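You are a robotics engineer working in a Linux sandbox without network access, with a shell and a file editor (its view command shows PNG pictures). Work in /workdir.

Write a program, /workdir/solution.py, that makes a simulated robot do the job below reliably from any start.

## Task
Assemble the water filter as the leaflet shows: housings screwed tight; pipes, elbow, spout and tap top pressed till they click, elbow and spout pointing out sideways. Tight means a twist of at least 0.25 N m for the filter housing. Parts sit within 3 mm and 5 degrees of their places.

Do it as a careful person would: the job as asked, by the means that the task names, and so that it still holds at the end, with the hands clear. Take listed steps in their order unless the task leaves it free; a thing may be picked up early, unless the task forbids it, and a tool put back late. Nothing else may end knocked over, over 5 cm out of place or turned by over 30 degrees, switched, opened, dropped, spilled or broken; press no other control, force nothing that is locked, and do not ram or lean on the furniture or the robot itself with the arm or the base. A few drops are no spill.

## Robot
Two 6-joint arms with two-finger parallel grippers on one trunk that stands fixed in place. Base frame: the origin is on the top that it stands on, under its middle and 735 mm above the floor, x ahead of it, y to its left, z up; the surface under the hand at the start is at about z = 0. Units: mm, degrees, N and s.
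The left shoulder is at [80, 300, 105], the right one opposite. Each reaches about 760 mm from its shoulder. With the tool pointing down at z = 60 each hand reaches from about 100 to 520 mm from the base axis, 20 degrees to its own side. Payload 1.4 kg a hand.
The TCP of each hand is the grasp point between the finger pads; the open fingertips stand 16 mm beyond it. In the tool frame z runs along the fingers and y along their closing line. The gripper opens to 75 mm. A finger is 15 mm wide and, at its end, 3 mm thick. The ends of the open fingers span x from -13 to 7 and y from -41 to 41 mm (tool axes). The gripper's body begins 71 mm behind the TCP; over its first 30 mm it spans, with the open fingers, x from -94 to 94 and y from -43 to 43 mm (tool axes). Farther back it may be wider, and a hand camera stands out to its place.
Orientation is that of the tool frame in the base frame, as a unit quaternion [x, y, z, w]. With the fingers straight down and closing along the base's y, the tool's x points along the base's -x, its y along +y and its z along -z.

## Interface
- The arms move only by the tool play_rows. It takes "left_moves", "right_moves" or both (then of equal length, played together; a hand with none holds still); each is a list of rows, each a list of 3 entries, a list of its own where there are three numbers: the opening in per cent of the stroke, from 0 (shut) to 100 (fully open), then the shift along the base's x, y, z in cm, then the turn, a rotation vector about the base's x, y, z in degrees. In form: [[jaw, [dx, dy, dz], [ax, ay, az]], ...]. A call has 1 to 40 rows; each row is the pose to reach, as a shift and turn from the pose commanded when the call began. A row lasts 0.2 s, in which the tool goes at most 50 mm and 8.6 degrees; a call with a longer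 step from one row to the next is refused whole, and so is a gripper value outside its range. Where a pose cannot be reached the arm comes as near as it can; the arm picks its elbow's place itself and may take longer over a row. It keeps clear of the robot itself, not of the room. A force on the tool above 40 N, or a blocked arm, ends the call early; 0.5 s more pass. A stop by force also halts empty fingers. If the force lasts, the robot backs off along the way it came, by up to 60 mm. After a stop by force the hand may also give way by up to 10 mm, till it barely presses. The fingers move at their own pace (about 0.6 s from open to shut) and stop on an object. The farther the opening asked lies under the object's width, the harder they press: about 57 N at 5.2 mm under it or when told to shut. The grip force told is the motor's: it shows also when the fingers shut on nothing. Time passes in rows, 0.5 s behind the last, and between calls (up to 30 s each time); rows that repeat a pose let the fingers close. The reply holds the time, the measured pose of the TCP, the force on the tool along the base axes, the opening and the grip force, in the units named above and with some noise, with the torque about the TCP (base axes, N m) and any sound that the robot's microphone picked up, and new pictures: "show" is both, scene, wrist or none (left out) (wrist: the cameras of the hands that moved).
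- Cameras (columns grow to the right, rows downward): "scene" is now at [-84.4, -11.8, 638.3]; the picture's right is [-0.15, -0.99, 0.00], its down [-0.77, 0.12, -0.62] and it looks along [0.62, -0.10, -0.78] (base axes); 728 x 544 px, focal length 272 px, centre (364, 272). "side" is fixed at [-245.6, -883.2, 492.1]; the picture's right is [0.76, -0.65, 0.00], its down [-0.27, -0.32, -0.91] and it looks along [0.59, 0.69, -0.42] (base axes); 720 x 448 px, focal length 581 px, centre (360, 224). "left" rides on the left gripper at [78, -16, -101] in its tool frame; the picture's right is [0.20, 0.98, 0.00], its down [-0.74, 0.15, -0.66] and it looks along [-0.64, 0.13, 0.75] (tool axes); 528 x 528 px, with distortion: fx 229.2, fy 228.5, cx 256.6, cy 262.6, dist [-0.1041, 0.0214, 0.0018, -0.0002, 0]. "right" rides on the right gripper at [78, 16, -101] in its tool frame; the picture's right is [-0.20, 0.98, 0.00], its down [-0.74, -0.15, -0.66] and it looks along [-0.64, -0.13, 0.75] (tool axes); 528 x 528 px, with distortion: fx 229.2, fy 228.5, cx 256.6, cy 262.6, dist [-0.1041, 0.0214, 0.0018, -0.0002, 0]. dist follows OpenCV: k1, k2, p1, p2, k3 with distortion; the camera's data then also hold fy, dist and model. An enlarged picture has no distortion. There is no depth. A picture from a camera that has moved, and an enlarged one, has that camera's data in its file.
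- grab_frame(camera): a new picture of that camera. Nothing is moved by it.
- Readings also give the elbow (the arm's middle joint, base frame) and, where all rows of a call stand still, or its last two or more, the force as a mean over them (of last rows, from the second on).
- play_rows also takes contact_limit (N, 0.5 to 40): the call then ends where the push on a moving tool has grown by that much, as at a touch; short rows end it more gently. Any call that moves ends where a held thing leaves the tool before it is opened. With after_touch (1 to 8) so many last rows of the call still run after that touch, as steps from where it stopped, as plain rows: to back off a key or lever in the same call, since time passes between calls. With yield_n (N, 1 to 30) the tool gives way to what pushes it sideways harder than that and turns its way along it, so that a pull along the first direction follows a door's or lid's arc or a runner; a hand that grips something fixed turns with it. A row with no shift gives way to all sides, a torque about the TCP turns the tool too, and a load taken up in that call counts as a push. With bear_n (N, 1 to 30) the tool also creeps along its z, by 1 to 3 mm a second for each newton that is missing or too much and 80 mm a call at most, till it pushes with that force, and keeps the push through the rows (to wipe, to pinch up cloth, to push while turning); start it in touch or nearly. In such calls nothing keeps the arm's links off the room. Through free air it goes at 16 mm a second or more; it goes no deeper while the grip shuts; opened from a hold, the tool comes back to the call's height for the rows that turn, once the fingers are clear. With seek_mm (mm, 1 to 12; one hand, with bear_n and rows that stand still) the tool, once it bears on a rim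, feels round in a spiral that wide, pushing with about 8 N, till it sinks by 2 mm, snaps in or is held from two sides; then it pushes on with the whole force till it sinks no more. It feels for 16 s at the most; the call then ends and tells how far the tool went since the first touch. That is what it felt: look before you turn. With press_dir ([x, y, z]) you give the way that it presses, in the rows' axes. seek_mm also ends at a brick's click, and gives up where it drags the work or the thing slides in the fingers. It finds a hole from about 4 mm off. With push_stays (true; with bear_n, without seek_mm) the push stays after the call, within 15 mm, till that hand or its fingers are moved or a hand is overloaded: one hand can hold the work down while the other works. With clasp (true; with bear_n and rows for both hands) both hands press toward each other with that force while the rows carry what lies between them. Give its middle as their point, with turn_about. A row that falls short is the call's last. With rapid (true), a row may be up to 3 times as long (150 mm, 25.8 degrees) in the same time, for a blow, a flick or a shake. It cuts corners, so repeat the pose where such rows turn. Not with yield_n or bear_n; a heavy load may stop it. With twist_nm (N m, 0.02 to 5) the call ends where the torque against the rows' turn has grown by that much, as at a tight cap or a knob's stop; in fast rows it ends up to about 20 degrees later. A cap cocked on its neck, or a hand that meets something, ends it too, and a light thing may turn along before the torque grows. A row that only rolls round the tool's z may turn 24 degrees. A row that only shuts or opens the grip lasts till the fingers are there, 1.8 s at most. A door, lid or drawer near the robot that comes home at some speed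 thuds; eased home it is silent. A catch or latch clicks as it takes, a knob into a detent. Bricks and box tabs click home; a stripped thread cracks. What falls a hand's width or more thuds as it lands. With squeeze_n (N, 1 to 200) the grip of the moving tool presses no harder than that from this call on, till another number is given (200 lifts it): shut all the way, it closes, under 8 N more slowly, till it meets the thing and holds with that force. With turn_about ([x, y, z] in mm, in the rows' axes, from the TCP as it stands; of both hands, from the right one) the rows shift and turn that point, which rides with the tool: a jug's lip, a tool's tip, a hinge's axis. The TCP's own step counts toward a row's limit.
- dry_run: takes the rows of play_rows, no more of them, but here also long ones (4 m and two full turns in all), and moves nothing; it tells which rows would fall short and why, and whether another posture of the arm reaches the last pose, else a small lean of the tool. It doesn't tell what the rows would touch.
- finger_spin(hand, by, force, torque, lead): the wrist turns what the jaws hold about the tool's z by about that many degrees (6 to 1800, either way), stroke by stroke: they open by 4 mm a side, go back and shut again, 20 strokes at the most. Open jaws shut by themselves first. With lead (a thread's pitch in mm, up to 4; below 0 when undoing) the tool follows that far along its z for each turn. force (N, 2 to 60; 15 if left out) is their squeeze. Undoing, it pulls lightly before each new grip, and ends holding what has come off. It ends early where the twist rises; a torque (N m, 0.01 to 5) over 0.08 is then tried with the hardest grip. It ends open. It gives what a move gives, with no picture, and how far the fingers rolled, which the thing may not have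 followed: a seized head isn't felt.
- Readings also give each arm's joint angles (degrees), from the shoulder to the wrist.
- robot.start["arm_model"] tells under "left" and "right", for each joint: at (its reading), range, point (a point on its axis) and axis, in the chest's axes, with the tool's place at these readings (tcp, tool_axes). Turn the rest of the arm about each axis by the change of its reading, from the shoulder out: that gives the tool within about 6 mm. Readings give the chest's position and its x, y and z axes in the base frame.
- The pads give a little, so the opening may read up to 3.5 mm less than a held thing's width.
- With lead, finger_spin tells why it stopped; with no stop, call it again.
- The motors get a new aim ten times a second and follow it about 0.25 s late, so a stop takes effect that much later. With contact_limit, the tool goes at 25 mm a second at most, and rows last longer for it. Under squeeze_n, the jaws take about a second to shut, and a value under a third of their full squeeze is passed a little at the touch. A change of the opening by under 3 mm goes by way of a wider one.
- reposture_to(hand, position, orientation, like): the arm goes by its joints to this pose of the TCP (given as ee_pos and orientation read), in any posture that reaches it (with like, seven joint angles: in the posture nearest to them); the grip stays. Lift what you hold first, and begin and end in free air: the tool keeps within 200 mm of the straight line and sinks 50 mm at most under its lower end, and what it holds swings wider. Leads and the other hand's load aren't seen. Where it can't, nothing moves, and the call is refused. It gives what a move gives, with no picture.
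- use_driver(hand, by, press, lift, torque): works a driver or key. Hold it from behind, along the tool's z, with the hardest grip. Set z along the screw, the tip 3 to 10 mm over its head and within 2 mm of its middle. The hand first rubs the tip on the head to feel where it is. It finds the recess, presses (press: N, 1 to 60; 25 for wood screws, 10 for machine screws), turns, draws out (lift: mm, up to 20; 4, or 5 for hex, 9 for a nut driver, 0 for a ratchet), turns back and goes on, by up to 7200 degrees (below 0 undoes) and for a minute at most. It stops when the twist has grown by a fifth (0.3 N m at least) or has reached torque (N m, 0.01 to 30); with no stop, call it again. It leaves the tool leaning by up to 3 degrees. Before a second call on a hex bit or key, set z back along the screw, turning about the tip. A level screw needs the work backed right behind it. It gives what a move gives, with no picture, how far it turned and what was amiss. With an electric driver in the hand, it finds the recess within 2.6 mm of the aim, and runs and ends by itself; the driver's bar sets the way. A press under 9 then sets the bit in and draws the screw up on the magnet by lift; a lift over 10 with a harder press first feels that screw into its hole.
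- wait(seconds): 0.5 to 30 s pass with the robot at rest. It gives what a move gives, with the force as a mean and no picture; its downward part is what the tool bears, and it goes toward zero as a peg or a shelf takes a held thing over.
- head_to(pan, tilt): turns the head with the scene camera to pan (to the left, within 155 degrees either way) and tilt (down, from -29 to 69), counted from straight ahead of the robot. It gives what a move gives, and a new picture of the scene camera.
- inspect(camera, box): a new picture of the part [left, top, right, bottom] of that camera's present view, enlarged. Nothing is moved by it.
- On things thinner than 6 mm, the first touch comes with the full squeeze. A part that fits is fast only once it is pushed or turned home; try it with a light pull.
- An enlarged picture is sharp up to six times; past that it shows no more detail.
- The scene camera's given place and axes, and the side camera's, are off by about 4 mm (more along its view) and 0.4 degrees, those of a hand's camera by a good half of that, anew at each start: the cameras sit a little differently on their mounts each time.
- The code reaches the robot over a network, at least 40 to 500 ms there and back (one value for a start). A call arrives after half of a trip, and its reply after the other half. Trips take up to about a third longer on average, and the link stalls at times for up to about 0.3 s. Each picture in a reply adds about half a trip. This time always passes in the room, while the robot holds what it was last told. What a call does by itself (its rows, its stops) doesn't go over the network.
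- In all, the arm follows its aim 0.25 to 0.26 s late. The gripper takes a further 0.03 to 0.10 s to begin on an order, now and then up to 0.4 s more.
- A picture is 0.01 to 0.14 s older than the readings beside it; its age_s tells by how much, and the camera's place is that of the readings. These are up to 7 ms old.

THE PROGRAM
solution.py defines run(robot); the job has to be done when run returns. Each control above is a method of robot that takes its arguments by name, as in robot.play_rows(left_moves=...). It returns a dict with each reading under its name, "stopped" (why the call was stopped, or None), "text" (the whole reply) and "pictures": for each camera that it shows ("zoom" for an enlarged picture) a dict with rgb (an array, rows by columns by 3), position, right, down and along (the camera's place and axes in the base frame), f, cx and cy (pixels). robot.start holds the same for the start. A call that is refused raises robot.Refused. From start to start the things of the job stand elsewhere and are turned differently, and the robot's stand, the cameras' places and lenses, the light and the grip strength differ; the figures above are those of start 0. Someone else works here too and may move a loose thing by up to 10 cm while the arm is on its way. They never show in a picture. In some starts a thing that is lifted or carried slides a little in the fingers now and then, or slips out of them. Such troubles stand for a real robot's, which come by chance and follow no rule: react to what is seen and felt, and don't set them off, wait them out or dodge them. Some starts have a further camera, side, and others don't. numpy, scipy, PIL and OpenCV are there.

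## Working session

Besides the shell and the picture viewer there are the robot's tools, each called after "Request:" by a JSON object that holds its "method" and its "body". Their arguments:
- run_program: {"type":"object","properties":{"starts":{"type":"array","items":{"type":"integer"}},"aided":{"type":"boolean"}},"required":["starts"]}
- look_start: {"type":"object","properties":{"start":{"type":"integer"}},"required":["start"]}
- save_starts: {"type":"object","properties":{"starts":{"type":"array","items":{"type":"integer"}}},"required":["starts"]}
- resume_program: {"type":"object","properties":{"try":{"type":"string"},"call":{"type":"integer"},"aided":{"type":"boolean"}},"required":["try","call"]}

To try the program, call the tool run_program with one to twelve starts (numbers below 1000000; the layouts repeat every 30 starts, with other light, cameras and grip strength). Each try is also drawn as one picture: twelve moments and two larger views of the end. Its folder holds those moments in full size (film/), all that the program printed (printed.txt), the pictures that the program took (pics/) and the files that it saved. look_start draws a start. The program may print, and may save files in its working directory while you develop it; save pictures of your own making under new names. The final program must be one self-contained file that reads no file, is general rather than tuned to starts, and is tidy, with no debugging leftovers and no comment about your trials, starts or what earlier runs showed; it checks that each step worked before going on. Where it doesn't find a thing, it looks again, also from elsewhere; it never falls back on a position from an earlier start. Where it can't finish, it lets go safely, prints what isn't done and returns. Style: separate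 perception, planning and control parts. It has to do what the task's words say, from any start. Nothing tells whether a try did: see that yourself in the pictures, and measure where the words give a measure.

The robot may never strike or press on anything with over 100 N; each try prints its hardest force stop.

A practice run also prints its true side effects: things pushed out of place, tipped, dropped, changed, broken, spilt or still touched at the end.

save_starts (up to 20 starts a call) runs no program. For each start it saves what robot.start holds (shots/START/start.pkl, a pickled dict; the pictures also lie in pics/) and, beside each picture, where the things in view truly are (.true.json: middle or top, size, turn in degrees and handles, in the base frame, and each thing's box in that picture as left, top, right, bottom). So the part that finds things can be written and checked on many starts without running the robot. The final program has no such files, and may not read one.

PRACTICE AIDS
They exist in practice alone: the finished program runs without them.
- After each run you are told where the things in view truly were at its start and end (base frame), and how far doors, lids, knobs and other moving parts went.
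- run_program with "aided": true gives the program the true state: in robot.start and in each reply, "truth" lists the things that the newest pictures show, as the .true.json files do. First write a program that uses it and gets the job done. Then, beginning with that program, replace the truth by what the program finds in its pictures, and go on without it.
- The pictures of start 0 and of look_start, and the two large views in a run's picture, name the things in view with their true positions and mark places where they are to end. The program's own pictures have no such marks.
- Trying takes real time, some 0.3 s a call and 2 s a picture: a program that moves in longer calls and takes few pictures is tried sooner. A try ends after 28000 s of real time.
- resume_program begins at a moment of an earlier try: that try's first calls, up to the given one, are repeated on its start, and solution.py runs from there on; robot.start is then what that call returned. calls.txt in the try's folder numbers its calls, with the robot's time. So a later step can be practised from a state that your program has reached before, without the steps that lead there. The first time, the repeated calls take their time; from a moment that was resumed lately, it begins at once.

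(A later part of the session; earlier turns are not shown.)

```bash
cd /workdir; cat src/s90_job.py; cat exp/t2.py
```

```text
from s85_hands import *  #DEV

# ======================================================================================
# CONTROL, THE JOB: the leaflet's steps one after the other, and what to do when one goes wrong.
# ======================================================================================

TROUBLES_PER_STEP = 9
MOVES_PER_STEP = 26
HEAD_TILTS = (52.0, 45.0, 59.0)


class Job:
    def __init__(self, robot):
        self.hands = Hands(robot)
        self.arms, self.eyes = self.hands.arms, self.hands.eyes
        self.robot = robot
        self.failed_seatings, self.trouble, self.last_stop = 0, None, None

    @property
    def world(self):
        return self.eyes.world

    def begin(self, head_tilt):
        self.hands.rise()
        self.eyes.survey(self.eyes.first_survey(head_tilt))
        self.attempt(self.hands.search, Survey(self.world, self.eyes.head, False), lambda: missing_parts(self.world))
        return True

    def attempt(self, action, *arguments):
        """Returns what the action returns, or None after trouble."""
        try:
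            return action(*arguments)
        except (Trouble, self.robot.Refused) as trouble:
            log(" TROUBLE", trouble, now())  #DEV
            self.trouble = trouble
            return None

    def look_round(self):
        for arm in self.arms.values():
            self.hands.park(arm)
        self.eyes.survey(on_base=True)

    # ---- choosing what to carry ----

    def find(self, kind):
        """Searches till there is a loose part of a kind."""
        world = self.world
        if not world.loose(kind):
            self.look_round()
        for _ in range(2):
            self.hands.search(Survey(world, self.eyes.head, True), lambda: not world.loose(kind))
            if world.loose(kind):
                return
            world.refuted = [entry for entry in world.refuted if entry[0] is not kind]
            world.parts = [part for part in world.parts if not part.doubtful]
            self.look_round()
        if not world.loose(kind):
            raise Trouble(f"no {kind.name} is to be found")

    def choose(self, kind, target):
        """The part to carry next, where to (None: out of the way), and the first leg."""
        world = self.world
        column = np.concatenate([apply(lifted(target, rise * EZ), kind.hull) for rise in (0.0, kind.hover / 2, kind.hover)])
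        intruders = [part for part in world.loose() if part.solid().distance(column).min() < 1.0]
        if not intruders:
            self.find(kind)
        choices = [(part, target if part.kind is kind else None) for part in intruders[:1] or world.loose(kind)]
        routes = [(part, goal, Router(world, self.arms, part, goal).best()) for part, goal in choices]
        routes = [route for route in routes if route[2] is not None]
        if routes:
            return min(routes, key=lambda route: route[2].cost + 3.0 * route[0].doubtful)
        for part, goal in choices:
            for blocker in blockers(world, self.arms, part, goal):
                leg = Router(world, self.arms, blocker, None).best()
                log("  blocker", blocker.kind.name, blocker.middle, leg is not None)  #DEV
                if leg is not None:
                    return blocker, None, leg
        for part, _ in choices:
            self.hands.view_from_elsewhere(self.hands.nearest_arm(part.middle), part.middle, world.screens([part]))
            if not self.eyes.sight_part(self.hands.nearest_arm(part.middle), part):
                world.parts.remove(part)
                world.refuted.append((part.kind, part.middle))
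        raise Trouble(f"there is no way to bring the {kind.name} to its place")

    def onward(self, goal):
        """The next leg for the part in the hand, as it truly lies in the fingers."""
        hands, legs = self.hands, []
        router = lambda goal, slack: Router(self.world, self.arms, hands.held, goal, hands.holding(), slack=slack)
        for slack in (1.5, 3.0):
            legs += filter(None, [router(goal, slack).best()])
            if legs and (legs[-1].final or goal is None):
                return legs[-1]
        if legs or goal is not None:
            return legs[0] if legs else self.onward(None)
        leg = router(None, 1.5).set_down_anyhow(hands.holder.hand)
        log("  anyhow", leg and leg.cost)  #DEV
        if leg is None:
            raise Trouble(f"there is nowhere to put the {hands.held.kind.name}")
        return leg

    # ---- one step of the leaflet ----

    def carry(self, kind, place):
        """Carries a part one leg nearer to the place."""
        hands, world = self.hands, self.world
        if hands.held is None:
            part, goal, leg = self.choose(kind, world.base @ place)
            if self.last_stop is not None and goal is not None and leg.cost > self.last_stop.cost - 2.0:
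                world.shunned.append(self.last_stop.target @ self.last_stop.T)
            self.last_stop, self.failed_seatings = None, 0
            hands.pick(part, hands.approach(part, leg, goal))
        else:
            seen = hands.seems_held(SLIPPED_GRIP)
            goal = place if seen and hands.held.kind is kind and self.failed_seatings < 2 else None
        if not hands.check_held():
            raise Trouble(f"the {kind.name} has slipped out of the fingers")
        part, leg = hands.held, self.onward(None if goal is None else world.base @ place)
        log("  onward", leg.cost, "final" if leg.final else "stop", leg.target[:3, 3], leg.target[2, :3])  #DEV
        self.failed_seatings += 1
        self.last_stop = None if leg.final or goal is None else leg
        with hands.shunning(leg.target @ leg.T):
            if not leg.seated:
                return hands.put_down(leg)
            hands.seat(leg)
        if leg.final:
            part.place = pose(hands.place[:3, :3], place[:3, 3])
        hands.let_go()

    def confirm(self, part):
        """Looks whether a part sits in its place, from a second side if need be. If not, it counts as loose again."""
        arm = min(self.arms.values(), key=lambda arm: norm(arm.tool[:3, 3] - part.middle))
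        self.hands.calibration.loosen_base((1.5, 1.5, 0.3), (0.2, 0.2, 0.5))
        well, seen = self.eyes.sits_well(arm, part) if norm(arm.tool[:3, 3] - part.middle) < 200.0 else (False, None)
        if not well and part.kind.finish != "click":
            self.hands.view_from_elsewhere(arm, part.middle, self.world.screens([part]))
            well, seen = self.eyes.sits_well(arm, part)
        part.finished = well or part.kind.finish == "click"
        if not part.finished:
            part.place = None
            if seen is None:
                self.world.parts.remove(part)
            else:
                part.T = seen
            raise Trouble(f"the {part.kind.name} does not sit in its place")

    def occupant(self, kind, place):
        return next((part for part in self.world.parts if part.kind is kind and part.place is not None
                     and norm(part.place[:3, 3] - place[:3, 3]) < 5.0), None)

    def advance(self, kind, place):
        """Does the next thing that a step needs."""
        part = self.occupant(kind, place)
        if part is None:
            self.carry(kind, place)
        elif kind is HOUSING:
            self.hands.screw(part)
        else:
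            self.confirm(part)
        return True

    def recover(self):
        """After trouble: gets the hands clear, and takes stock."""
        hands = self.hands
        for arm in self.arms.values():
            arm.synchronise()
        if hands.check_held() and hands.place is not None and norm(hands.offset()[:2]) < 15.0 and hands.offset()[2] < hands.held.kind.hover:
            if hands.clicked():
                hands.held.place = hands.place
                hands.let_go()
            else:
                hands.withdraw(hands.held.kind.hover)
        hands.place = None
        self.failed_seatings += isinstance(self.trouble, Misfit)
        self.look_round()
        return True

    def fit(self, kind, place):
        """Does one step of the leaflet. Returns whether it is done."""
        troubles, self.world.shunned, self.last_stop = 0, [], None
        for _ in range(MOVES_PER_STEP):
            if not self.attempt(self.advance, kind, place):
                troubles += 1
                self.attempt(self.recover)
            part = self.occupant(kind, place)
            if part is not None and part.finished:
                return True
            if troubles == TROUBLES_PER_STEP:
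                break
        return False

    def leave(self):
        """Puts down what is held, and takes both hands out of the way."""
        hands = self.hands
        for _ in range(3):
            if hands.check_held():
                self.attempt(lambda: hands.put_down(self.onward(None)))
        if hands.held is not None:
            self.attempt(hands.let_go)
        for arm in self.arms.values():
            self.attempt(hands.park, arm)


def run(robot):
    job, left = Job(robot), list(STEPS)
    if any(job.attempt(job.begin, tilt) for tilt in HEAD_TILTS):
        while left and job.fit(*left[0]):
            left.pop(0)
        job.leave()
    if left:
        print(f"Stopped because {job.trouble}. Not fitted: " + ", ".join(kind.name for kind, _ in left))
    else:
        print("The water filter is assembled.")
import ctypes, fcntl, random, traceback
ctypes.CDLL('libc.so.6').mallopt(-3, 1 << 20)
_survey = Eyes.survey
def _locked(self, *a, **k):
    files = [open(f'/tmp/survey{i}.lock', 'w') for i in range(4)]
    for f in files:
        try: fcntl.flock(f, fcntl.LOCK_EX | fcntl.LOCK_NB); break
        except OSError: pass
    else: fcntl.flock(random.choice(files), fcntl.LOCK_EX)
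    try: return _survey(self, *a, **k)
    finally: [f.close() for f in files]
Eyes.survey = _locked
def things(tap):
    t = tap.truth
    if t is None: return []
    if isinstance(t, dict): t = t.get('things', None) or sum([v['things'] if isinstance(v, dict) else v for v in t.values() if isinstance(v, (dict, list))], [])
    return [e for e in t if isinstance(e, dict) and 'centre' in e]
def verdict(job, tap):
    seen = {}
    for x in (-130, 0, 135):
        job.eyes.scene_zoom(apply(job.world.base, np.array(list(itertools.product((x - 45, x + 45), (-70, 60), (0, 110))))))
        seen.update({(e['name'], tuple(e['centre'])): e for e in things(tap)})
    base = [e for e in seen.values() if e['name'] == 'filter base']
    if not base: return log('no truth', str(tap.truth)[:300])
    B = pose(position=base[0]['centre']) @ turn(2, base[0]['yaw'] * DEG)
    log('TRUTH base', base[0]['centre'], base[0]['yaw'], base[0]['tilt'], '|', ' | '.join(f"{e['name'].split()[-1][:5]} {apply(inverse(B), np.array(e['centre'])).round().astype(int).tolist()} y{wrap((e['yaw'] - base[0]['yaw']) * DEG) / DEG:.0f} t{e['tilt']}" for e in sorted(seen.values(), key=lambda e: e['name']) if e is not base[0]))
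def run(robot):
    tap = Tap(robot); job = Job(tap); job.begin(52.0)
    steps(job, tap, ORDER)
def steps(job, tap, order):
    failed, t0 = [], tap.time
    for k in order:
        kind, place = STEPS[k]
        log("STEP", k, kind.name, now()); checkpoint(job, globals())
        tap.deadline = min(tap.time + (520 if kind in (HOUSING, ELBOW, SPOUT) or k == 0 else 300), t0 + 2500)
        try: done = job.fit(kind, place)
        except TimeoutError: done = False
        except Exception: done = False; log(traceback.format_exc())
        if not done:
            failed.append(k); log("FAILED", k); tap.deadline = tap.time + 90
            try: job.leave()
            except Exception: log(traceback.format_exc()); break
            if len(failed) > 2 or tap.time > t0 + 2500: break
    tap.deadline = 1e9
    job.leave(); verdict(job, tap)
    log("END", now()); print('failed', failed, 'last', k)
ORDER=range(18)
```

```bash
cd /workdir; cat src/s85_hands.py
```

```text
from s80_eyes import *  #DEV

# ======================================================================================
# CONTROL, THE SKILLS: moving about, taking, seating, pressing and screwing.
# ======================================================================================

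# Where a part is tried, in millimetres from where its place is seen, one try after the other.
TRIES = [np.zeros(3)] * 3 + list(1.1 * circle(np.eye(3), 4)[[0, 2, 1, 3]])


class Misfit(Trouble):
    """A part does not go into its place the way it is held."""


class Hands:
    """Both arms at work. One part at most is held: held is the part, grip its pose in the camera's frame."""

    def __init__(self, robot):
        self.calibration, self.random = Calibration(), np.random.default_rng(0)
        self.arms = {hand: Arm(robot, hand, self.calibration) for hand in HANDS}
        self.eyes = Eyes(robot, self.arms, self.calibration)
        self.sightings = dict.fromkeys(HANDS, 0)
        self.held = self.holder = self.grip = self.width = self.back = self.place = None

    @property
    def world(self):
        return self.eyes.world

    # ---- moving about ----

    def pathfinder(self, arm, opening=None):
        load = apply(self.grip_in_tool(), self.held.kind.hull) if arm is self.holder else np.zeros((0, 3))
        opening = arm.width if opening is None else max(opening, arm.width)
        return Pathfinder(Surroundings(self.world, self.arms, arm.hand), opening, load, self.random)

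    def go(self, arm, q, opening=None):
        """Moves an arm through free air, with the other one out of the way."""
        if q is not PARKED:
            self.park(self.arms[other(arm.hand)])
        path = self.pathfinder(arm, opening).path(arm.q, q)
        if path is None:
            raise Trouble(f"there is no free way for the {arm.hand} arm")
        arm.travel(path, opening)

    def park(self, arm):
        if np.abs(arm.q - PARKED).max() > 4 * DEG:
            self.go(arm, PARKED)

    def rise(self):
        """From the starting posture to the parked one, before anything is known of the table."""
        for arm in self.arms.values():
            raised = arm.q.copy()
            raised[1] = -15 * DEG
            arm.travel([raised, PARKED])
            arm.synchronise(PARKED)

    def calibrate(self, arm):
        """Once for each arm: looks at the base from the postures that teach the most about the arm."""
        calibration, world, hand = self.calibration, self.world, arm.hand
        while self.sightings[hand] < 6:
            aim = apply(world.base, np.array([self.random.uniform(-60, 60), 0.0, 20.0]))
            distances = (270, 360) if self.sightings[hand] < 2 else (220, 330)
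            postures = self.pathfinder(arm).viewpoints(aim, distances, world.screens(base=False), 40.0)[0][:30]
            worth = [-np.linalg.slogdet(calibration.expect(hand, (q, np.zeros(6)), aim)[1])[1] - 1.5 * np.abs(q - arm.q).max()
                     for q in postures]
            self.sightings[hand] += 1
            if worth:
                self.go(arm, postures[np.argmax(worth)])
                if not self.eyes.sight_base(arm, self.eyes.wrist_view(arm)):
                    self.sightings[hand] -= 0.75
                    raise Trouble("the base is not where it was")

    def nearest_arm(self, point):
        return min(self.arms.values(), key=lambda arm: norm(ARM_FOOT[arm.hand] - point) - 150.0 * (self.sightings[arm.hand] > 5))

    def view_from_elsewhere(self, arm, point, screens):
        """Brings the hand's camera to where it sees a point from a new side."""
        self.calibrate(arm)
        for distances in ((150, 220), (190, 330)):
            postures, eyes = self.pathfinder(arm).viewpoints(point, distances, screens, 30.0)
            if len(postures):
                break
        else:
            raise Trouble("there is no place to look from")
        novelty = angle_between(eyes - point, apply(arm.tool, CAMERA_AT[arm.hand]) - point)
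        self.go(arm, postures[np.argmax(np.minimum(novelty, 50 * DEG) - 0.3 * np.abs(postures - arm.q).max(1))])

    def search(self, survey, wanted):
        """Looks with the hands' cameras where the head sees badly, till the wanted parts are found."""
        while wanted() and survey.worth_while():
            aim = survey.next_aim()
            arm = self.nearest_arm(aim)
            self.calibrate(arm)
            postures, eyes = self.pathfinder(arm).viewpoints(aim, (200, 300), [], 50.0)
            if len(postures):
                self.go(arm, postures[survey.best_eye(aim, eyes[:25])])
                view = self.eyes.wrist_view(arm, aim, 170.0)
                survey.seen(view)
                Finder([view], self.world, survey.on_base).add_missing()
                log("  search", aim, "missing", [k.name for k in missing_parts(self.world)], show("search", view, [Outline(view, p.kind.shape, p.T, self.world.screens([p]), 6) for p in self.world.loose()]), now())  #DEV

    # ---- taking and leaving ----

    def grip_in_tool(self):
        return self.calibration.mount(self.holder.hand) @ self.grip

    def held_pose(self):
        return self.holder.camera_frame @ self.grip

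    def tool_for(self, T):
        """The tool's pose that brings the held part to T."""
        return T @ inverse(self.grip_in_tool())

    def holding(self):
        return self.holder.hand, inverse(self.grip_in_tool()), self.width, self.back

    def approach(self, part, leg, place):
        """Looks at the part from close by and plans anew, till the hand stands before the grasp of the plan."""
        for _ in range(4):
            arm = self.arms[leg.hand]
            self.calibrate(arm)
            stand_off = leg.source @ leg.T @ shift(z=-leg.back)
            log("  leg", leg.hand, leg.cost, "final" if leg.final else "stop", "tilt", round(angle_between(stand_off[:3, 2], -EZ) / DEG), ">", round(angle_between((leg.target @ leg.T)[:3, 2], -EZ) / DEG), "w", leg.width, "at", part.middle, now())  #DEV
            with self.shunning(leg.source @ leg.T):
                self.go(arm, arm.joints_for(stand_off), float(opening_for(leg.width)))
            if not self.eyes.sight_part(arm, part):
                self.view_from_elsewhere(arm, part.middle, self.world.screens([part]))
                if not self.eyes.sight_part(arm, part):
                    self.world.parts.remove(part)
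                    self.world.refuted.append((part.kind, part.middle))
                    raise Trouble(f"the {part.kind.name} is not where it was")
            leg = Router(self.world, self.arms, part, place, favour=(arm.hand, arm.q)).best()
            if leg is None:
                raise Trouble(f"the {part.kind.name} cannot be brought to its place")
            if leg.hand == arm.hand and row_load(arm.tool, leg.source @ leg.T @ shift(z=-leg.back)) < 2.2:
                break
        return leg

    @contextlib.contextmanager
    def shunning(self, tool):
        """If what is done within goes wrong, later plans keep away from this pose of the tool."""
        try:
            yield
        except Trouble:
            self.world.shunned.append(tool)
            raise

    def reach(self, arm, grasp, back, opening):
        """Puts the open fingers round a thing."""
        grasp, brushing = Surroundings(self.world, self.arms, arm.hand).above_floor(grasp, opening)
        stand_off = grasp @ shift(z=-back)
        if row_load(arm.tool, stand_off) > 0.3 or abs(opening - arm.opening) > 2.0:
            self.go(arm, arm.joints_for(stand_off), opening)
        miss = arm.home_in(grasp, -back * grasp[:3, 2], not brushing)
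        if 1.8 < norm(miss[:3]) < 7.0 and not brushing:
            miss = arm.glide(grasp, -10.0 * grasp[:3, 2])
        if norm(miss[:3]) > 4.0:
            arm.slide(stand_off)
            raise Trouble("the fingers met something on their way")

    def close(self, arm, width, back):
        """Shuts the fingers on a thing of a known width."""
        opening = arm.opening
        arm.grip(0.0)
        log("   gripped", arm.width, "of", width)  #DEV
        if not -4.5 < arm.width - width < 3.0:
            arm.grip(opening)
            arm.slide(arm.tool @ shift(z=-back))
            raise Trouble("the fingers did not close on the part")

    def pick(self, part, leg):
        arm = self.arms[leg.hand]
        with self.shunning(leg.source @ leg.T):
            self.reach(arm, leg.source @ leg.T, leg.back, float(opening_for(leg.width)))
            self.close(arm, leg.width, leg.back)
            grip = inverse(arm.tool) @ leg.source
            grip[1, 3] = inverse(leg.T)[1, 3]
            self.held, self.holder, self.width, self.back, part.held = part, arm, leg.width, leg.back, True
            self.grip, arm.heard = inverse(self.calibration.mount(arm.hand)) @ grip, []
            arm.slide(lifted(arm.tool, leg.lift), 90.0)
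            self.look_at_held(FRESH_GRIP)

    def check_held(self):
        """Gives the held part up for lost if the fingers have shut on nothing."""
        if self.held is not None and self.holder.width < 0.4 * self.width:
            log("  LOST", self.held.kind.name, self.holder.width)  #DEV
            self.world.parts.remove(self.held)
            self.held = self.holder = self.place = None
        return self.held is not None

    def look_at_held(self, looseness, radius=None):
        arm, kind = self.holder, self.held.kind
        if not self.check_held():
            raise Trouble(f"the {kind.name} has slipped out of the fingers")
        centre = apply(self.held_pose(), kind.shape.middle * (0.5 if radius else 1.0))
        view = self.eyes.wrist_view(arm, centre, radius or kind.shape.reach + 20.0)
        grip = self.eyes.sight_held(arm, view, kind, self.grip, looseness)
        if grip is None:
            raise Trouble(f"the {kind.name} is not to be seen in the fingers")
        self.grip = grip
        return view

    def seems_held(self, looseness):
        """Looks at the held part. Returns whether it was seen."""
        with contextlib.suppress(Trouble):
            return self.look_at_held(looseness) is not None
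        return False

    def let_go(self):
        arm, part = self.holder, self.held
        arm.relax()
        part.T = self.held_pose()
        part.T = self.world.settled(part) if part.place is None else self.world.base @ part.place
        self.held, self.holder, self.place, part.held = None, None, None, False
        arm.grip(float(opening_for(self.width)))
        arm.slide(arm.tool @ shift(z=-self.back), 90.0)

    def put_down(self, leg):
        arm = self.holder
        self.go(arm, arm.joints_for(self.tool_for(lifted(leg.target, leg.rise))))
        if not self.seems_held(FRESH_GRIP) and self.held is None:
            raise Trouble("the part has slipped out of the fingers")
        around = Surroundings(self.world, self.arms, arm.hand)
        arm.home_in(around.above_floor(self.tool_for(leg.target), opening_for(self.width))[0], 0.7 * leg.rise, False)
        self.let_go()

    # ---- seating ----

    def offset(self):
        """Where the held part's mouth is, from its place and in the base's axes."""
        return apply(inverse(self.world.base), self.held_pose()[:3, 3]) - self.place[:3, 3]

    def over_place(self, height, aside=np.zeros(3)):
        return self.tool_for(self.world.base @ lifted(self.place, aside + height * EZ))

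    def look_at_place(self, looseness):
        """Sees the held part and its place in one picture."""
        world, kind = self.world, self.held.kind
        view = self.look_at_held(looseness, 85.0)
        screens = [kind.shape.opaque.moved(self.held_pose())]
        if not self.eyes.sight_base(self.holder, view, screens):
            raise Trouble("the base is not where it was")
        for below in world.standing():
            if kind is GUIDE and below.kind in (SEDIMENT, CARBON, RESIN) and below.place is not None and norm(below.place[:2, 3] - self.place[:2, 3]) < 5.0:
                share, T = self.eyes.sight_near(view, below, (1.2, 1.2, 0.6), 0.5, screens=screens)
                top = apply(inverse(world.base) @ T, 90.5 * EZ)
                log("   support", share, top - below.place[:3, 3], show("support", view, [Outline(view, below.kind.shape, T, screens)]))  #DEV
                if share > 0.3:
                    self.place = pose(self.place[:3, :3], top)
        log("  at", self.offset())  #DEV
        around = Surroundings(world, self.arms, self.holder.hand, slack=3.0)
        tools = np.array([self.over_place(height) for height in (0.0 if kind.finish == "click" else kind.drop, kind.entry + 13.0)])
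        if around.solve(tools)[1].min() < 2.0 * DEG or around.hand_gaps(tools, self.width).min() < -0.5:
            raise Trouble(f"the {kind.name} has moved in the fingers")

    def seat(self, leg):
        """Lowers the held part into its place on the base; at the end of its route, a part that clicks is pressed home."""
        arm, kind = self.holder, self.held.kind
        upright = kind.twins[-1] if leg.target[2, 2] < 0 else np.eye(4)
        self.place, self.grip = inverse(self.world.base) @ leg.target @ upright, self.grip @ upright
        # A spare socket may stand higher than the part's own.
        entry = kind.entry + (0.0 if leg.final else 3.0)
        self.go(arm, arm.joints_for(self.over_place(kind.hover + entry - kind.entry)))
        self.look_at_place(FRESH_GRIP)
        if kind is HOUSING:
            arm.glide(self.over_place(kind.hover - 3.0), 5.0 * EZ)
            arm.slide(self.over_place(entry + 14.0))
        for aside in TRIES:
            arm.glide(self.over_place(entry + 5.0, aside), 8.0 * EZ)
            self.look_at_place(KNOWN_GRIP)
            arm.glide(self.over_place(kind.entry - 3.5, aside), (entry - kind.entry + 9.0) * EZ, free=False)
            self.calibration.loosen_base((0.7, 0.7, 0.2), (0.1, 0.1, 0.2))
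            log("  entered", self.offset(), "of", kind.entry)  #DEV
            for _ in range(2):
                astray = (aside - self.offset()) * (1.0, 1.0, 0.0)
                if self.offset()[2] > kind.entry - 2.5 and norm(astray) < 4.0:
                    self.push(3.5, 1.0, astray)
            if self.offset()[2] < kind.entry - 2.5 and (self.press() if leg.final and kind.finish == "click" else self.sink()):
                return
            self.withdraw(entry + 11.0)
        raise Misfit(f"the {kind.name} does not go in")

    def withdraw(self, height):
        """Takes the held part straight up to a height over its place."""
        self.holder.relax()
        self.holder.slide(lifted(self.holder.tool, (height - self.offset()[2]) * self.world.base[:3, 2]))

    def lower(self, height):
        if self.offset()[2] > height + 1.5:
            self.holder.slide(lifted(self.holder.tool, (height - self.offset()[2]) * self.world.base[:3, 2]), 25.0)
            log("  down", self.offset())  #DEV

    def push(self, force, depth, aside=np.zeros(3)):
        """Pushes the held part down with a force, following it by a depth, and sideways by a small shift.
        Returns how far it sank."""
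        down, aside = -self.world.base[:3, 2], self.world.base[:3, :3] @ aside
        load, step = force * down + aside * min(1.0, 1.5 / (norm(aside) + 1e-9)), depth * down + aside
        step = self.holder.bear(np.r_[load, 0, 0, 0], self.held_pose()[:3, 3], np.r_[step, 0, 0, 0])
        log("  push", force, self.offset(), "read", np.array(self.holder.reply[self.holder.hand + "_wrist_force"]), self.holder.width)  #DEV
        return step[:3] @ down

    def sink(self):
        """Takes a part that has entered its place as far down as it goes easily. Returns whether that is far enough."""
        kind = self.held.kind
        self.lower({HOUSING: kind.drop - 2.0, GUIDE: 1.0}.get(kind, kind.drop - 0.5 if kind.finish else 0.0))
        for _ in range(8):
            if self.offset()[2] < kind.drop + (-1.0 if kind is HOUSING else 1.0) or self.push(5.0, 1.5) < 0.5:
                break
        return self.offset()[2] < kind.drop + 1.0

    def press(self):
        """Presses a part that has entered its place. Returns whether it clicked."""
        self.lower(1.0)
        for force in (5.0, 9.0, 14.0, 20.0, 26.0):
            if not self.clicked():
                self.push(force, np.clip(self.offset()[2], 0.5, 2.0))
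        return self.clicked()

    def clicked(self):
        return [sound for sound in self.holder.heard if sound in ("snap", "click", "pop")][-1:] in (["snap"], ["click"])

    # ---- screwing ----

    def screw(self, part):
        """Turns a housing clockwise, stroke by stroke, till it is tight."""
        stroke = Stroke(self.world, self.arms, part)
        if stroke.cost >= NEVER:
            raise Trouble("no hand can turn the housing")
        arm = self.arms[stroke.hand]
        log("  stroke", stroke.hand, stroke.cost, stroke.angle / DEG, "tilt", angle_between(stroke.T[:3, 2], -EZ) / DEG, "z", stroke.T[2, 3])  #DEV
        self.calibrate(arm)
        self.go(arm, arm.joints_for(part.T @ stroke.T @ shift(z=-stroke.back)), FULL_OPENING)
        if not self.eyes.sight_base(arm, self.eyes.wrist_view(arm, part.middle, 110.0)):
            raise Trouble("the base is not where it was")
        frame, full = part.T, THREAD_TURNS * 2 * math.pi
        with self.shunning(frame @ stroke.T):
            self.reach(arm, frame @ stroke.T, stroke.back, FULL_OPENING)
            firm = False
            while not firm and part.wound < 1.4 * full:
                self.close(arm, stroke.width, stroke.back)
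                start = arm.tool
                firm, angle = self.wind(arm, frame, stroke.angle, full - part.wound)
                part.wound += angle
                frame = recentred(frame, start, arm.tool)
                log("  wound", part.wound / DEG, firm, "axis", frame[:3, 3] - part.T[:3, 3], now())  #DEV
                arm.grip(FULL_OPENING)
                arm.follow(frame @ turn(2, np.linspace(-angle, 0.0, 3 + int(abs(angle) / (7 * DEG)))[1:]) @ stroke.T)
            self.calibration.loosen_base((3.0, 3.0, 0.3), (0.2, 0.2, 1.5))
            part.finished = firm and part.wound > 0.85 * full
            arm.slide(frame @ stroke.T @ shift(z=-stroke.back), 90.0)
            if not firm:
                part.place, part.wound = None, 0.0
            if not part.finished:
                raise Trouble("the housing jams before it is down" if firm else "the housing does not take the thread")

    def wind(self, arm, frame, stroke, to_go):
        """Turns the gripped housing piece by piece, each from where the hand has truly got to, so as not to drag
        the base. to_go: the turn after which it should grow tight. Returns whether it is firm, and the turn made."""
        start, point, axis = arm.tool, apply(frame, 100.0 * EZ), frame[:3, 2]
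        turned = lambda: -difference(arm.tool, start)[3:] @ axis
        for _ in range(20):
            before = turned()
            piece = min(stroke - before, np.clip(to_go - before - 10 * DEG, 14 * DEG, 42 * DEG))
            if piece < 4 * DEG:
                break
            angles = np.linspace(0.0, piece, 5 + int(piece / (14 * DEG)))[1:]
            moves = frame @ turn(2, -angles) @ shift(z=-THREAD_PITCH * angles / (2 * math.pi)) @ inverse(frame)
            try:
                signs = arm.follow(moves @ arm.tool, twist_nm=0.3)
                resisted = turned() < before + piece - 1.5 * DEG
                log("   turn", turned() / DEG, "lag", (before + piece - turned()) / DEG, "F", arm.load(point, signs), np.array(arm.reply[arm.hand + "_ft_torque"]), arm.width)  #DEV
            except Stopped:
                resisted = True
            if resisted and self.stands_twist(arm, point, axis):
                return True, turned()
        return False, turned()

    def stands_twist(self, arm, point, axis):
        """Twists the gripped housing ever harder, to over twice what tight means. Returns whether it holds."""
        for twist in (0.3, 0.45, 0.6):
            step = arm.bear(np.r_[0, 0, 0, -twist * axis], point, np.r_[0, 0, 0, -0.3 * DEG * axis])
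            log("   twist", twist, step[:3], step[3:] / DEG, np.array(arm.reply[arm.hand + "_ft_torque"]), arm.width)  #DEV
        arm.relax()
        return -step[3:] @ axis < 1.6 * DEG
```

```bash
cd /workdir; sed -n 1,260p src/s60_grasps.py
```

```text
from s50_calibration import *  #DEV

# ======================================================================================
# PLANNING, GRASPS: how a part can be held, and by which route it gets to its place.
# Costs are pure numbers; putting a part down and taking it anew costs REGRASP.
# ======================================================================================

NEVER = 1e3
REGRASP = 7.0
PLAY = 13.0
LIFT = 38.0
SPINS = 24
PARKED = np.array([0.0, -28.0, 68.0, 50.0, 0.0, 0.0]) * DEG
# The fingertips may brush the table: plans take their spheres to be this much higher over it than they are.
BRUSH = 2.8 * FINGERTIPS


def opening_for(width):
    return np.minimum(width + PLAY, FULL_OPENING)


def pinches(kind):
    """Tool poses (part frame) that put a grip line between the pads, with the widths, the lengths held,
    and whether it is only the pads' corner that holds it."""
    small = kind.shape.reach < 40
    angles = np.arange(0, 360, 7.5 if small else 15.0) * DEG
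    for a, b, half, closing in kind.grips:
        a, b = (np.array([0.0, 0.0, p]) if np.isscalar(p) else np.array(p, float) for p in (a, b))
        axis, length = unit(b - a), norm(b - a)
        if closing is not None:
            closings = [closing, -closing]
        elif kind.is_round:
            closings = [EY]
        else:
            closings = turn(2, np.arange(0, 360, 15 if kind is PIPE else 30) * DEG)[:, :3, 0] @ frame_along(axis).T
        stops = [length / 2] if length < 15 else np.linspace(5.0, length - 5.0, 2 + int(length / 32))
        pads = [(max(-4.0, (FINGER_FRONT + finger_back(z)) / 2), z) for z in ((14.5, 12.0, 8.0) if length < 15 else (12.0, 4.0))]
        pads += [(3.8, 13.6), (-6.2, 13.6)] * (kind in (RING, TRIM))
        line = a + np.arange(0.25, length, 0.5)[:, None] * axis
        for y, stop, (pad_x, pad_z) in itertools.product(closings, stops, pads):
            z = -np.outer(np.cos(angles), axis) + np.outer(np.sin(angles), np.cross(y, axis))
            T = pose(np.stack([np.cross(y, z), np.tile(y, (len(z), 1)), z], -1), a + stop * axis) @ shift(x=-pad_x, z=-pad_z)
            x, _, deep = np.moveaxis(apply(inverse(T), line), -1, 0)
            held = ((np.abs(deep) < FINGER_TIP - 0.8) & (x < FINGER_FRONT - 1.2) & (x > finger_back(deep) + 1.2)).sum(1) / 2
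            yield T[held > 1.4], np.full((held > 1.4).sum(), 2.0 * half), held[held > 1.4], abs(pad_x + 1.2) > 4.5


class Grasps:
    """Ways to hold a part: T (tool in the part's frame), width, cost, and how far the hand backs off to be clear."""

    def __init__(self, T, width, cost, back):
        self.T, self.width, self.cost, self.back = T, width, cost, back

    def __len__(self):
        return len(self.T)

    def subset(self, keep):
        return Grasps(self.T[keep], self.width[keep], self.cost[keep], self.back[keep])

    def plus(self, T, width, back):
        return Grasps(np.r_[self.T, [T]], np.r_[self.width, width], np.r_[self.cost, 0.0], np.r_[self.back, back])


@functools.lru_cache(maxsize=None)
def grasps_of(kind, hand):
    lots = [(T, width, held, np.full(len(T), 1.5 * by_corner)) for T, width, held, by_corner in pinches(kind)]
    T, width, held, extra = (np.concatenate(v) for v in zip(*lots))
    body = Obstacles([kind.body])
    lever = norm(np.cross(T[:, :3, 1], apply(T, np.array([0.0, 0.0, 8.0])) - kind.shape.skin.mean(0)))
    grasps = Grasps(T, width, 14.0 / (held + 2.0) + lever / (20.0 + 2.0 * held) + 8.0 / width + extra, np.full(len(T), NEVER))

    def gaps(some, opening, back):
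        points = apply(some.T @ shift(z=-back), hand_points(hand, opening))
        return body.gaps(points, HAND[:, 3] + (HAND[:, 2] < -30) * HAND[:, 5]).min(1)

    grasps = grasps.subset(gaps(grasps, grasps.width, 0.0) > -1.0)
    for back in np.arange(0.0, 100.0, 9.0):
        todo = np.nonzero(grasps.back == NEVER)[0]
        some = grasps.subset(todo)
        gap = gaps(some, opening_for(some.width), back)
        grasps.back[todo] = np.where(gap < 3.0, np.inf, np.where((gap > 13.0) & (back > 20.0), back, NEVER))
    return grasps.subset(grasps.back < NEVER)


def reach_cost(margin):
    """From the room that the joints have left."""
    return np.where(margin > 2.5 * DEG, 2.5 * ramp(margin, 14 * DEG, 2.5 * DEG) ** 2, NEVER)


class Surroundings:
    """What one arm, and the part that it holds, must keep clear of. slack eases the margins, in mm and in degrees."""

    def __init__(self, world, arms, hand, without=(), slack=0.0):
        self.hand, self.arm, self.world, self.slack = hand, arms[hand].kinematics(), world, np.full(2, slack)
        neighbour = [arm_solid(other(hand), arms[other(hand)].q).grown(SELF_MARGIN)]
        self.all = Obstacles(world.obstacles(without).solids + neighbour)
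        self.floors, self.things = Obstacles(world.floors), Obstacles(s for s in self.all.solids if s not in world.floors)
        self.strays = Obstacles(world.fixed + [part.solid() for part in world.loose() if part not in without])
        self.housings = Obstacles(part.solid() for part in world.standing(without) if part.kind is HOUSING)

    def eased(self, millimetres, degrees):
        twin = copy.copy(self)
        twin.slack = self.slack + (millimetres, degrees)
        return twin

    def solve(self, tools):
        q, margin = self.arm.solve(tools)
        return q, margin + self.slack[1] * DEG

    def shunned_cost(self, tools):
        cost = np.zeros(len(tools))
        for T in self.world.shunned:
            alike = np.einsum("nij,ij->n", tools[:, :3, :3], T[:3, :3]) > 1.0 + 2.0 * math.cos(25 * DEG)
            cost += 5.0 * (alike & (norm(tools[:, :3, 3] - T[:3, 3]) < 25.0))
        return cost

    def hand_gaps(self, tools, opening):
        points, radii = apply(tools, hand_points(self.hand, opening)), HAND[:, 3] + HAND[:, 5]
        gaps = np.minimum(self.things.gaps(points, radii), self.floors.gaps(points + BRUSH[:, None] * EZ, radii))
        return gaps.min(-1) + self.slack[0]

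    def above_floor(self, tool, opening):
        """A pose of the tool, raised if need be till the hand no more than touches the table, and whether it was."""
        gap = self.floors.gaps(apply(tool, hand_points(self.hand, opening)), HAND[:, 3]).min()
        return lifted(tool, np.clip(-0.5 - gap, 0.0, 8.0) * EZ), gap < 1.0

    def arm_gaps(self, q):
        """The room round the arm, and between the hand and the arm's own foot and upper link."""
        frames = self.arm.frames(q)
        gaps = self.all.gaps(arm_points(frames), ARM[:, 4]).min(-1)
        own = apply(inverse(frames[1]) @ frames[6], hand_points(self.hand, FULL_OPENING)[HAND_SAMPLE])
        return np.minimum(gaps, UPPER_ARM.gaps(own, HAND[HAND_SAMPLE, 3]).min(-1))

    def blind_cost(self, tools, points):
        """For housings that stand between the hand's camera and points."""
        eyes = apply(tools, CAMERA_AT[self.hand])
        sight = eyes[:, None] + np.linspace(0.0, 0.85, 8)[:, None] * (points - eyes)[:, None]
        return 4.0 * ramp(self.housings.gaps(sight).min(-1), 14.0, -4.0)


UPPER_ARM = Obstacles([Rods.of([rod(-75, 264, 50 + SELF_MARGIN, ANY)])])


class Options:
    """The ways in which one hand can take or leave a part at one station. A candidate is a grasp with a pose of
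    the part. Its cost is hopeful until it has been checked against the surroundings.
    rise: the way out of the station. leeway: how far above the station the part may be let go."""

    def __init__(self, around, kind, grasps, station, poses, ids, extra=0.0, rise=LIFT * EZ, seated=False, leeway=0.0):
        self.around, self.kind, self.grasps, self.station, self.rise, self.seated = around, kind, grasps, station, rise, seated
        tools = station @ poses @ grasps.T[ids]
        q, margin = around.solve(tools)
        stretch = ramp(norm(tools[:, :2, 3] - ARM_FOOT[around.hand][:2]), 380.0, 700.0)
        cost = reach_cost(margin) + extra + 2.0 * stretch + around.shunned_cost(tools)
        self.kept = np.nonzero(cost < NEVER)[0]
        self.poses, self.ids, self.q, self.cost = poses, ids[self.kept], q[self.kept].astype(np.float32), cost[self.kept]
        self.checked, self.leeway = np.zeros(len(self.ids), bool), leeway

    def part_pose(self, k):
        return self.station @ self.poses[self.kept[k]]

    def tool(self, k):
        return self.part_pose(k) @ self.grasps.T[self.ids[k]]

    def by_grasp(self):
        costs = np.full(len(self.grasps), NEVER, np.float32)
        np.minimum.at(costs, self.ids, self.cost)
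        return costs

    def best_for(self, grasp):
        return int(np.where(self.ids == grasp, self.cost, np.inf).argmin())

    def check(self, other_costs, count=60):
        """Checks the most promising candidates: the hand open on its way in, and shut while it raises the part."""
        total = np.where(self.checked, np.inf, self.cost + other_costs[self.ids])
        some = np.argsort(total)[:count]
        some = some[~self.checked[some]]
        self.checked[some] = True
        around, tools, grasps = self.around, self.tool(some), self.grasps.subset(self.ids[some])
        rises = self.rise * np.linspace(0.0, 1.0, 2 + int(norm(self.rise) / 30))[1:, None]
        keys = np.stack([lifted(tools, self.leeway * EZ) @ shift(z=-grasps.back * share) for share in (0.0, 0.4, 1.0)]
                        + [lifted(tools, rise) for rise in rises])
        q, margin = around.solve(keys)
        margin = np.where(np.abs(q - q[0]).max((0, 2)) < 70 * DEG, margin, 0.0)
        self.cost[some] += np.maximum(reach_cost(margin[[2, -1]].min(0) + 1.0 * DEG) - reach_cost(margin[0]), 0.0)
        fine = self.cost[some] < NEVER
        some, keys, q, width = some[fine], keys[:, fine], q[:, fine], grasps.width[fine]
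        shut = np.r_[keys[:1], keys[3:]]
        gaps = np.minimum(around.hand_gaps(keys[:3], opening_for(width)).min(0), around.hand_gaps(shut, width).min(0))
        gaps = np.minimum(gaps, around.arm_gaps(q[[0, 2, -1]]).min(0) - 5.0)
        hulls = apply(self.part_pose(some), self.kind.hull) + np.r_[np.zeros((1, 3)), rises[:1] / 2, rises][:, None, None]
        carried = (around.strays if self.seated else around.all).gaps(hulls, far=5.0)
        scraped = (np.minimum(carried[0], 0.0) - carried[1:]).max((0, 2)) > 2.0
        self.cost[some] += np.where((gaps < -0.5) | scraped, NEVER, 2.5 * ramp(gaps, 5.0, -0.5) ** 2)
        self.cost[some] += around.blind_cost(keys[0], self.part_pose(some)[:, :3, 3])


def every_way(kind, grasps, spins=SPINS):
    """All pairs of a grasp and a move that leaves the part looking the same."""
    equals = kind.equals(spins)
    return np.repeat(equals, len(grasps), 0), np.tile(np.arange(len(grasps)), len(equals))


def floor_gaps(hand, tools, width):
    """How far the open hand stays above z = 0."""
    heights = (hand_points(hand, opening_for(width)) @ tools[:, 2, :3, None])[..., 0] + tools[:, 2, 3:]
    return (heights + BRUSH - HAND[:, 3] - HAND[:, 5]).min(1)


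def set_on_floor(kind, T):
    return lifted(T, -apply(T, kind.corners)[..., 2].min(-1)[..., None] * EZ)


@functools.lru_cache(maxsize=None)
def resting_poses(kind):
    return [set_on_floor(kind, rest @ pose(position=-kind.shape.middle)) for rest in kind.rests]


def floor_ways(kind, hand, grasps, rest, leaving):
    """The ways to take a part that rests on z = 0, or to leave it there; it may then be let go leaning
    by half the angle that would tip it over. Returns the part's poses, the grasps and extra costs."""
    equals, ids = every_way(kind, grasps, 12 if abs(rest[2, 2]) < 0.9 else SPINS)
    poses = rest @ equals
    tools = poses @ grasps.T[ids]
    likely = (tools[:, 2, 2] < -0.1) & (np.abs(tools[:, 2, 1]) < 0.55)
    poses, ids, tools = poses[likely], ids[likely], tools[likely]
    extra = np.where(floor_gaps(hand, tools, grasps.width[ids]) > 0.0, 0.0, NEVER)
    skin = apply(rest, kind.shape.skin)
    feet, heading = skin[skin[:, 2] < 1.2] - skin.mean(0), unit(tools[:, :3, 2] * (1, 1, 0) + 1e-9 * EX)
    tipping = np.arctan2((feet @ -heading.T).max(0), skin[:, 2].mean())
    for lean in np.array([5.0, 11.0, 18.0, 26.0, 34.0]) * DEG if leaving else ():
        some = np.nonzero((extra == NEVER) & (lean < 0.55 * tipping))[0]
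        if len(some):
            tilts = pose(Rotation.from_rotvec(np.cross(heading[some], -EZ) * lean).as_matrix())
            leaning = set_on_floor(kind, tilts @ poses[some])
            fine = floor_gaps(hand, leaning @ grasps.T[ids[some]], grasps.width[ids[some]]) > 1.0
            poses[some[fine]], extra[some[fine]] = leaning[fine], 0.5 + 3.0 * lean / tipping[some[fine]]
    fine = extra < NEVER
    return poses[fine], ids[fine], extra[fine]


def free_spots(world, kind, without):
    """Level places with room round them, spread over the reach of both arms."""
    x, y = np.meshgrid(np.arange(130.0, 520.0, 15.0), world.board[1, 3] + np.arange(-570.0, 571.0, 15.0))
    cells = np.stack([x.ravel(), y.ravel(), np.zeros(x.size)], 1)
    cells[:, 2] = world.floor(cells)
    radius = kind.shape.reach + 6.0
    level = (world.floor(cells[:, None] + radius * circle(np.eye(3), 12)) == cells[:, 2:]).all(1)
    cells = cells[level & (np.abs(cells[:, 1] - world.board[1, 3]) < TABLE_HALF_WIDTH - radius - 30.0)]
    things = Obstacles(solid for solid in world.obstacles(without).solids if solid not in world.floors)
    room = things.gaps(cells + 6.0 * EZ, radius, far=45.0)
    headroom = things.gaps(cells + 110.0 * EZ, far=130.0)
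    spots = []
    for aim in ((330, 0), (210, 0), (430, 0), (320, 140), (320, -140), (340, 320), (340, -320), (260, 480), (260, -480)):
        score = np.where(room > 8.0, room + 0.4 * headroom, -NEVER) - 0.5 * norm(cells[:, :2] - aim)
        if len(score) and score.max() > -40.0 and all(norm(cells[score.argmax()] - spot) > 45.0 for spot in spots):
            spots.append(cells[score.argmax()])
    return spots
```

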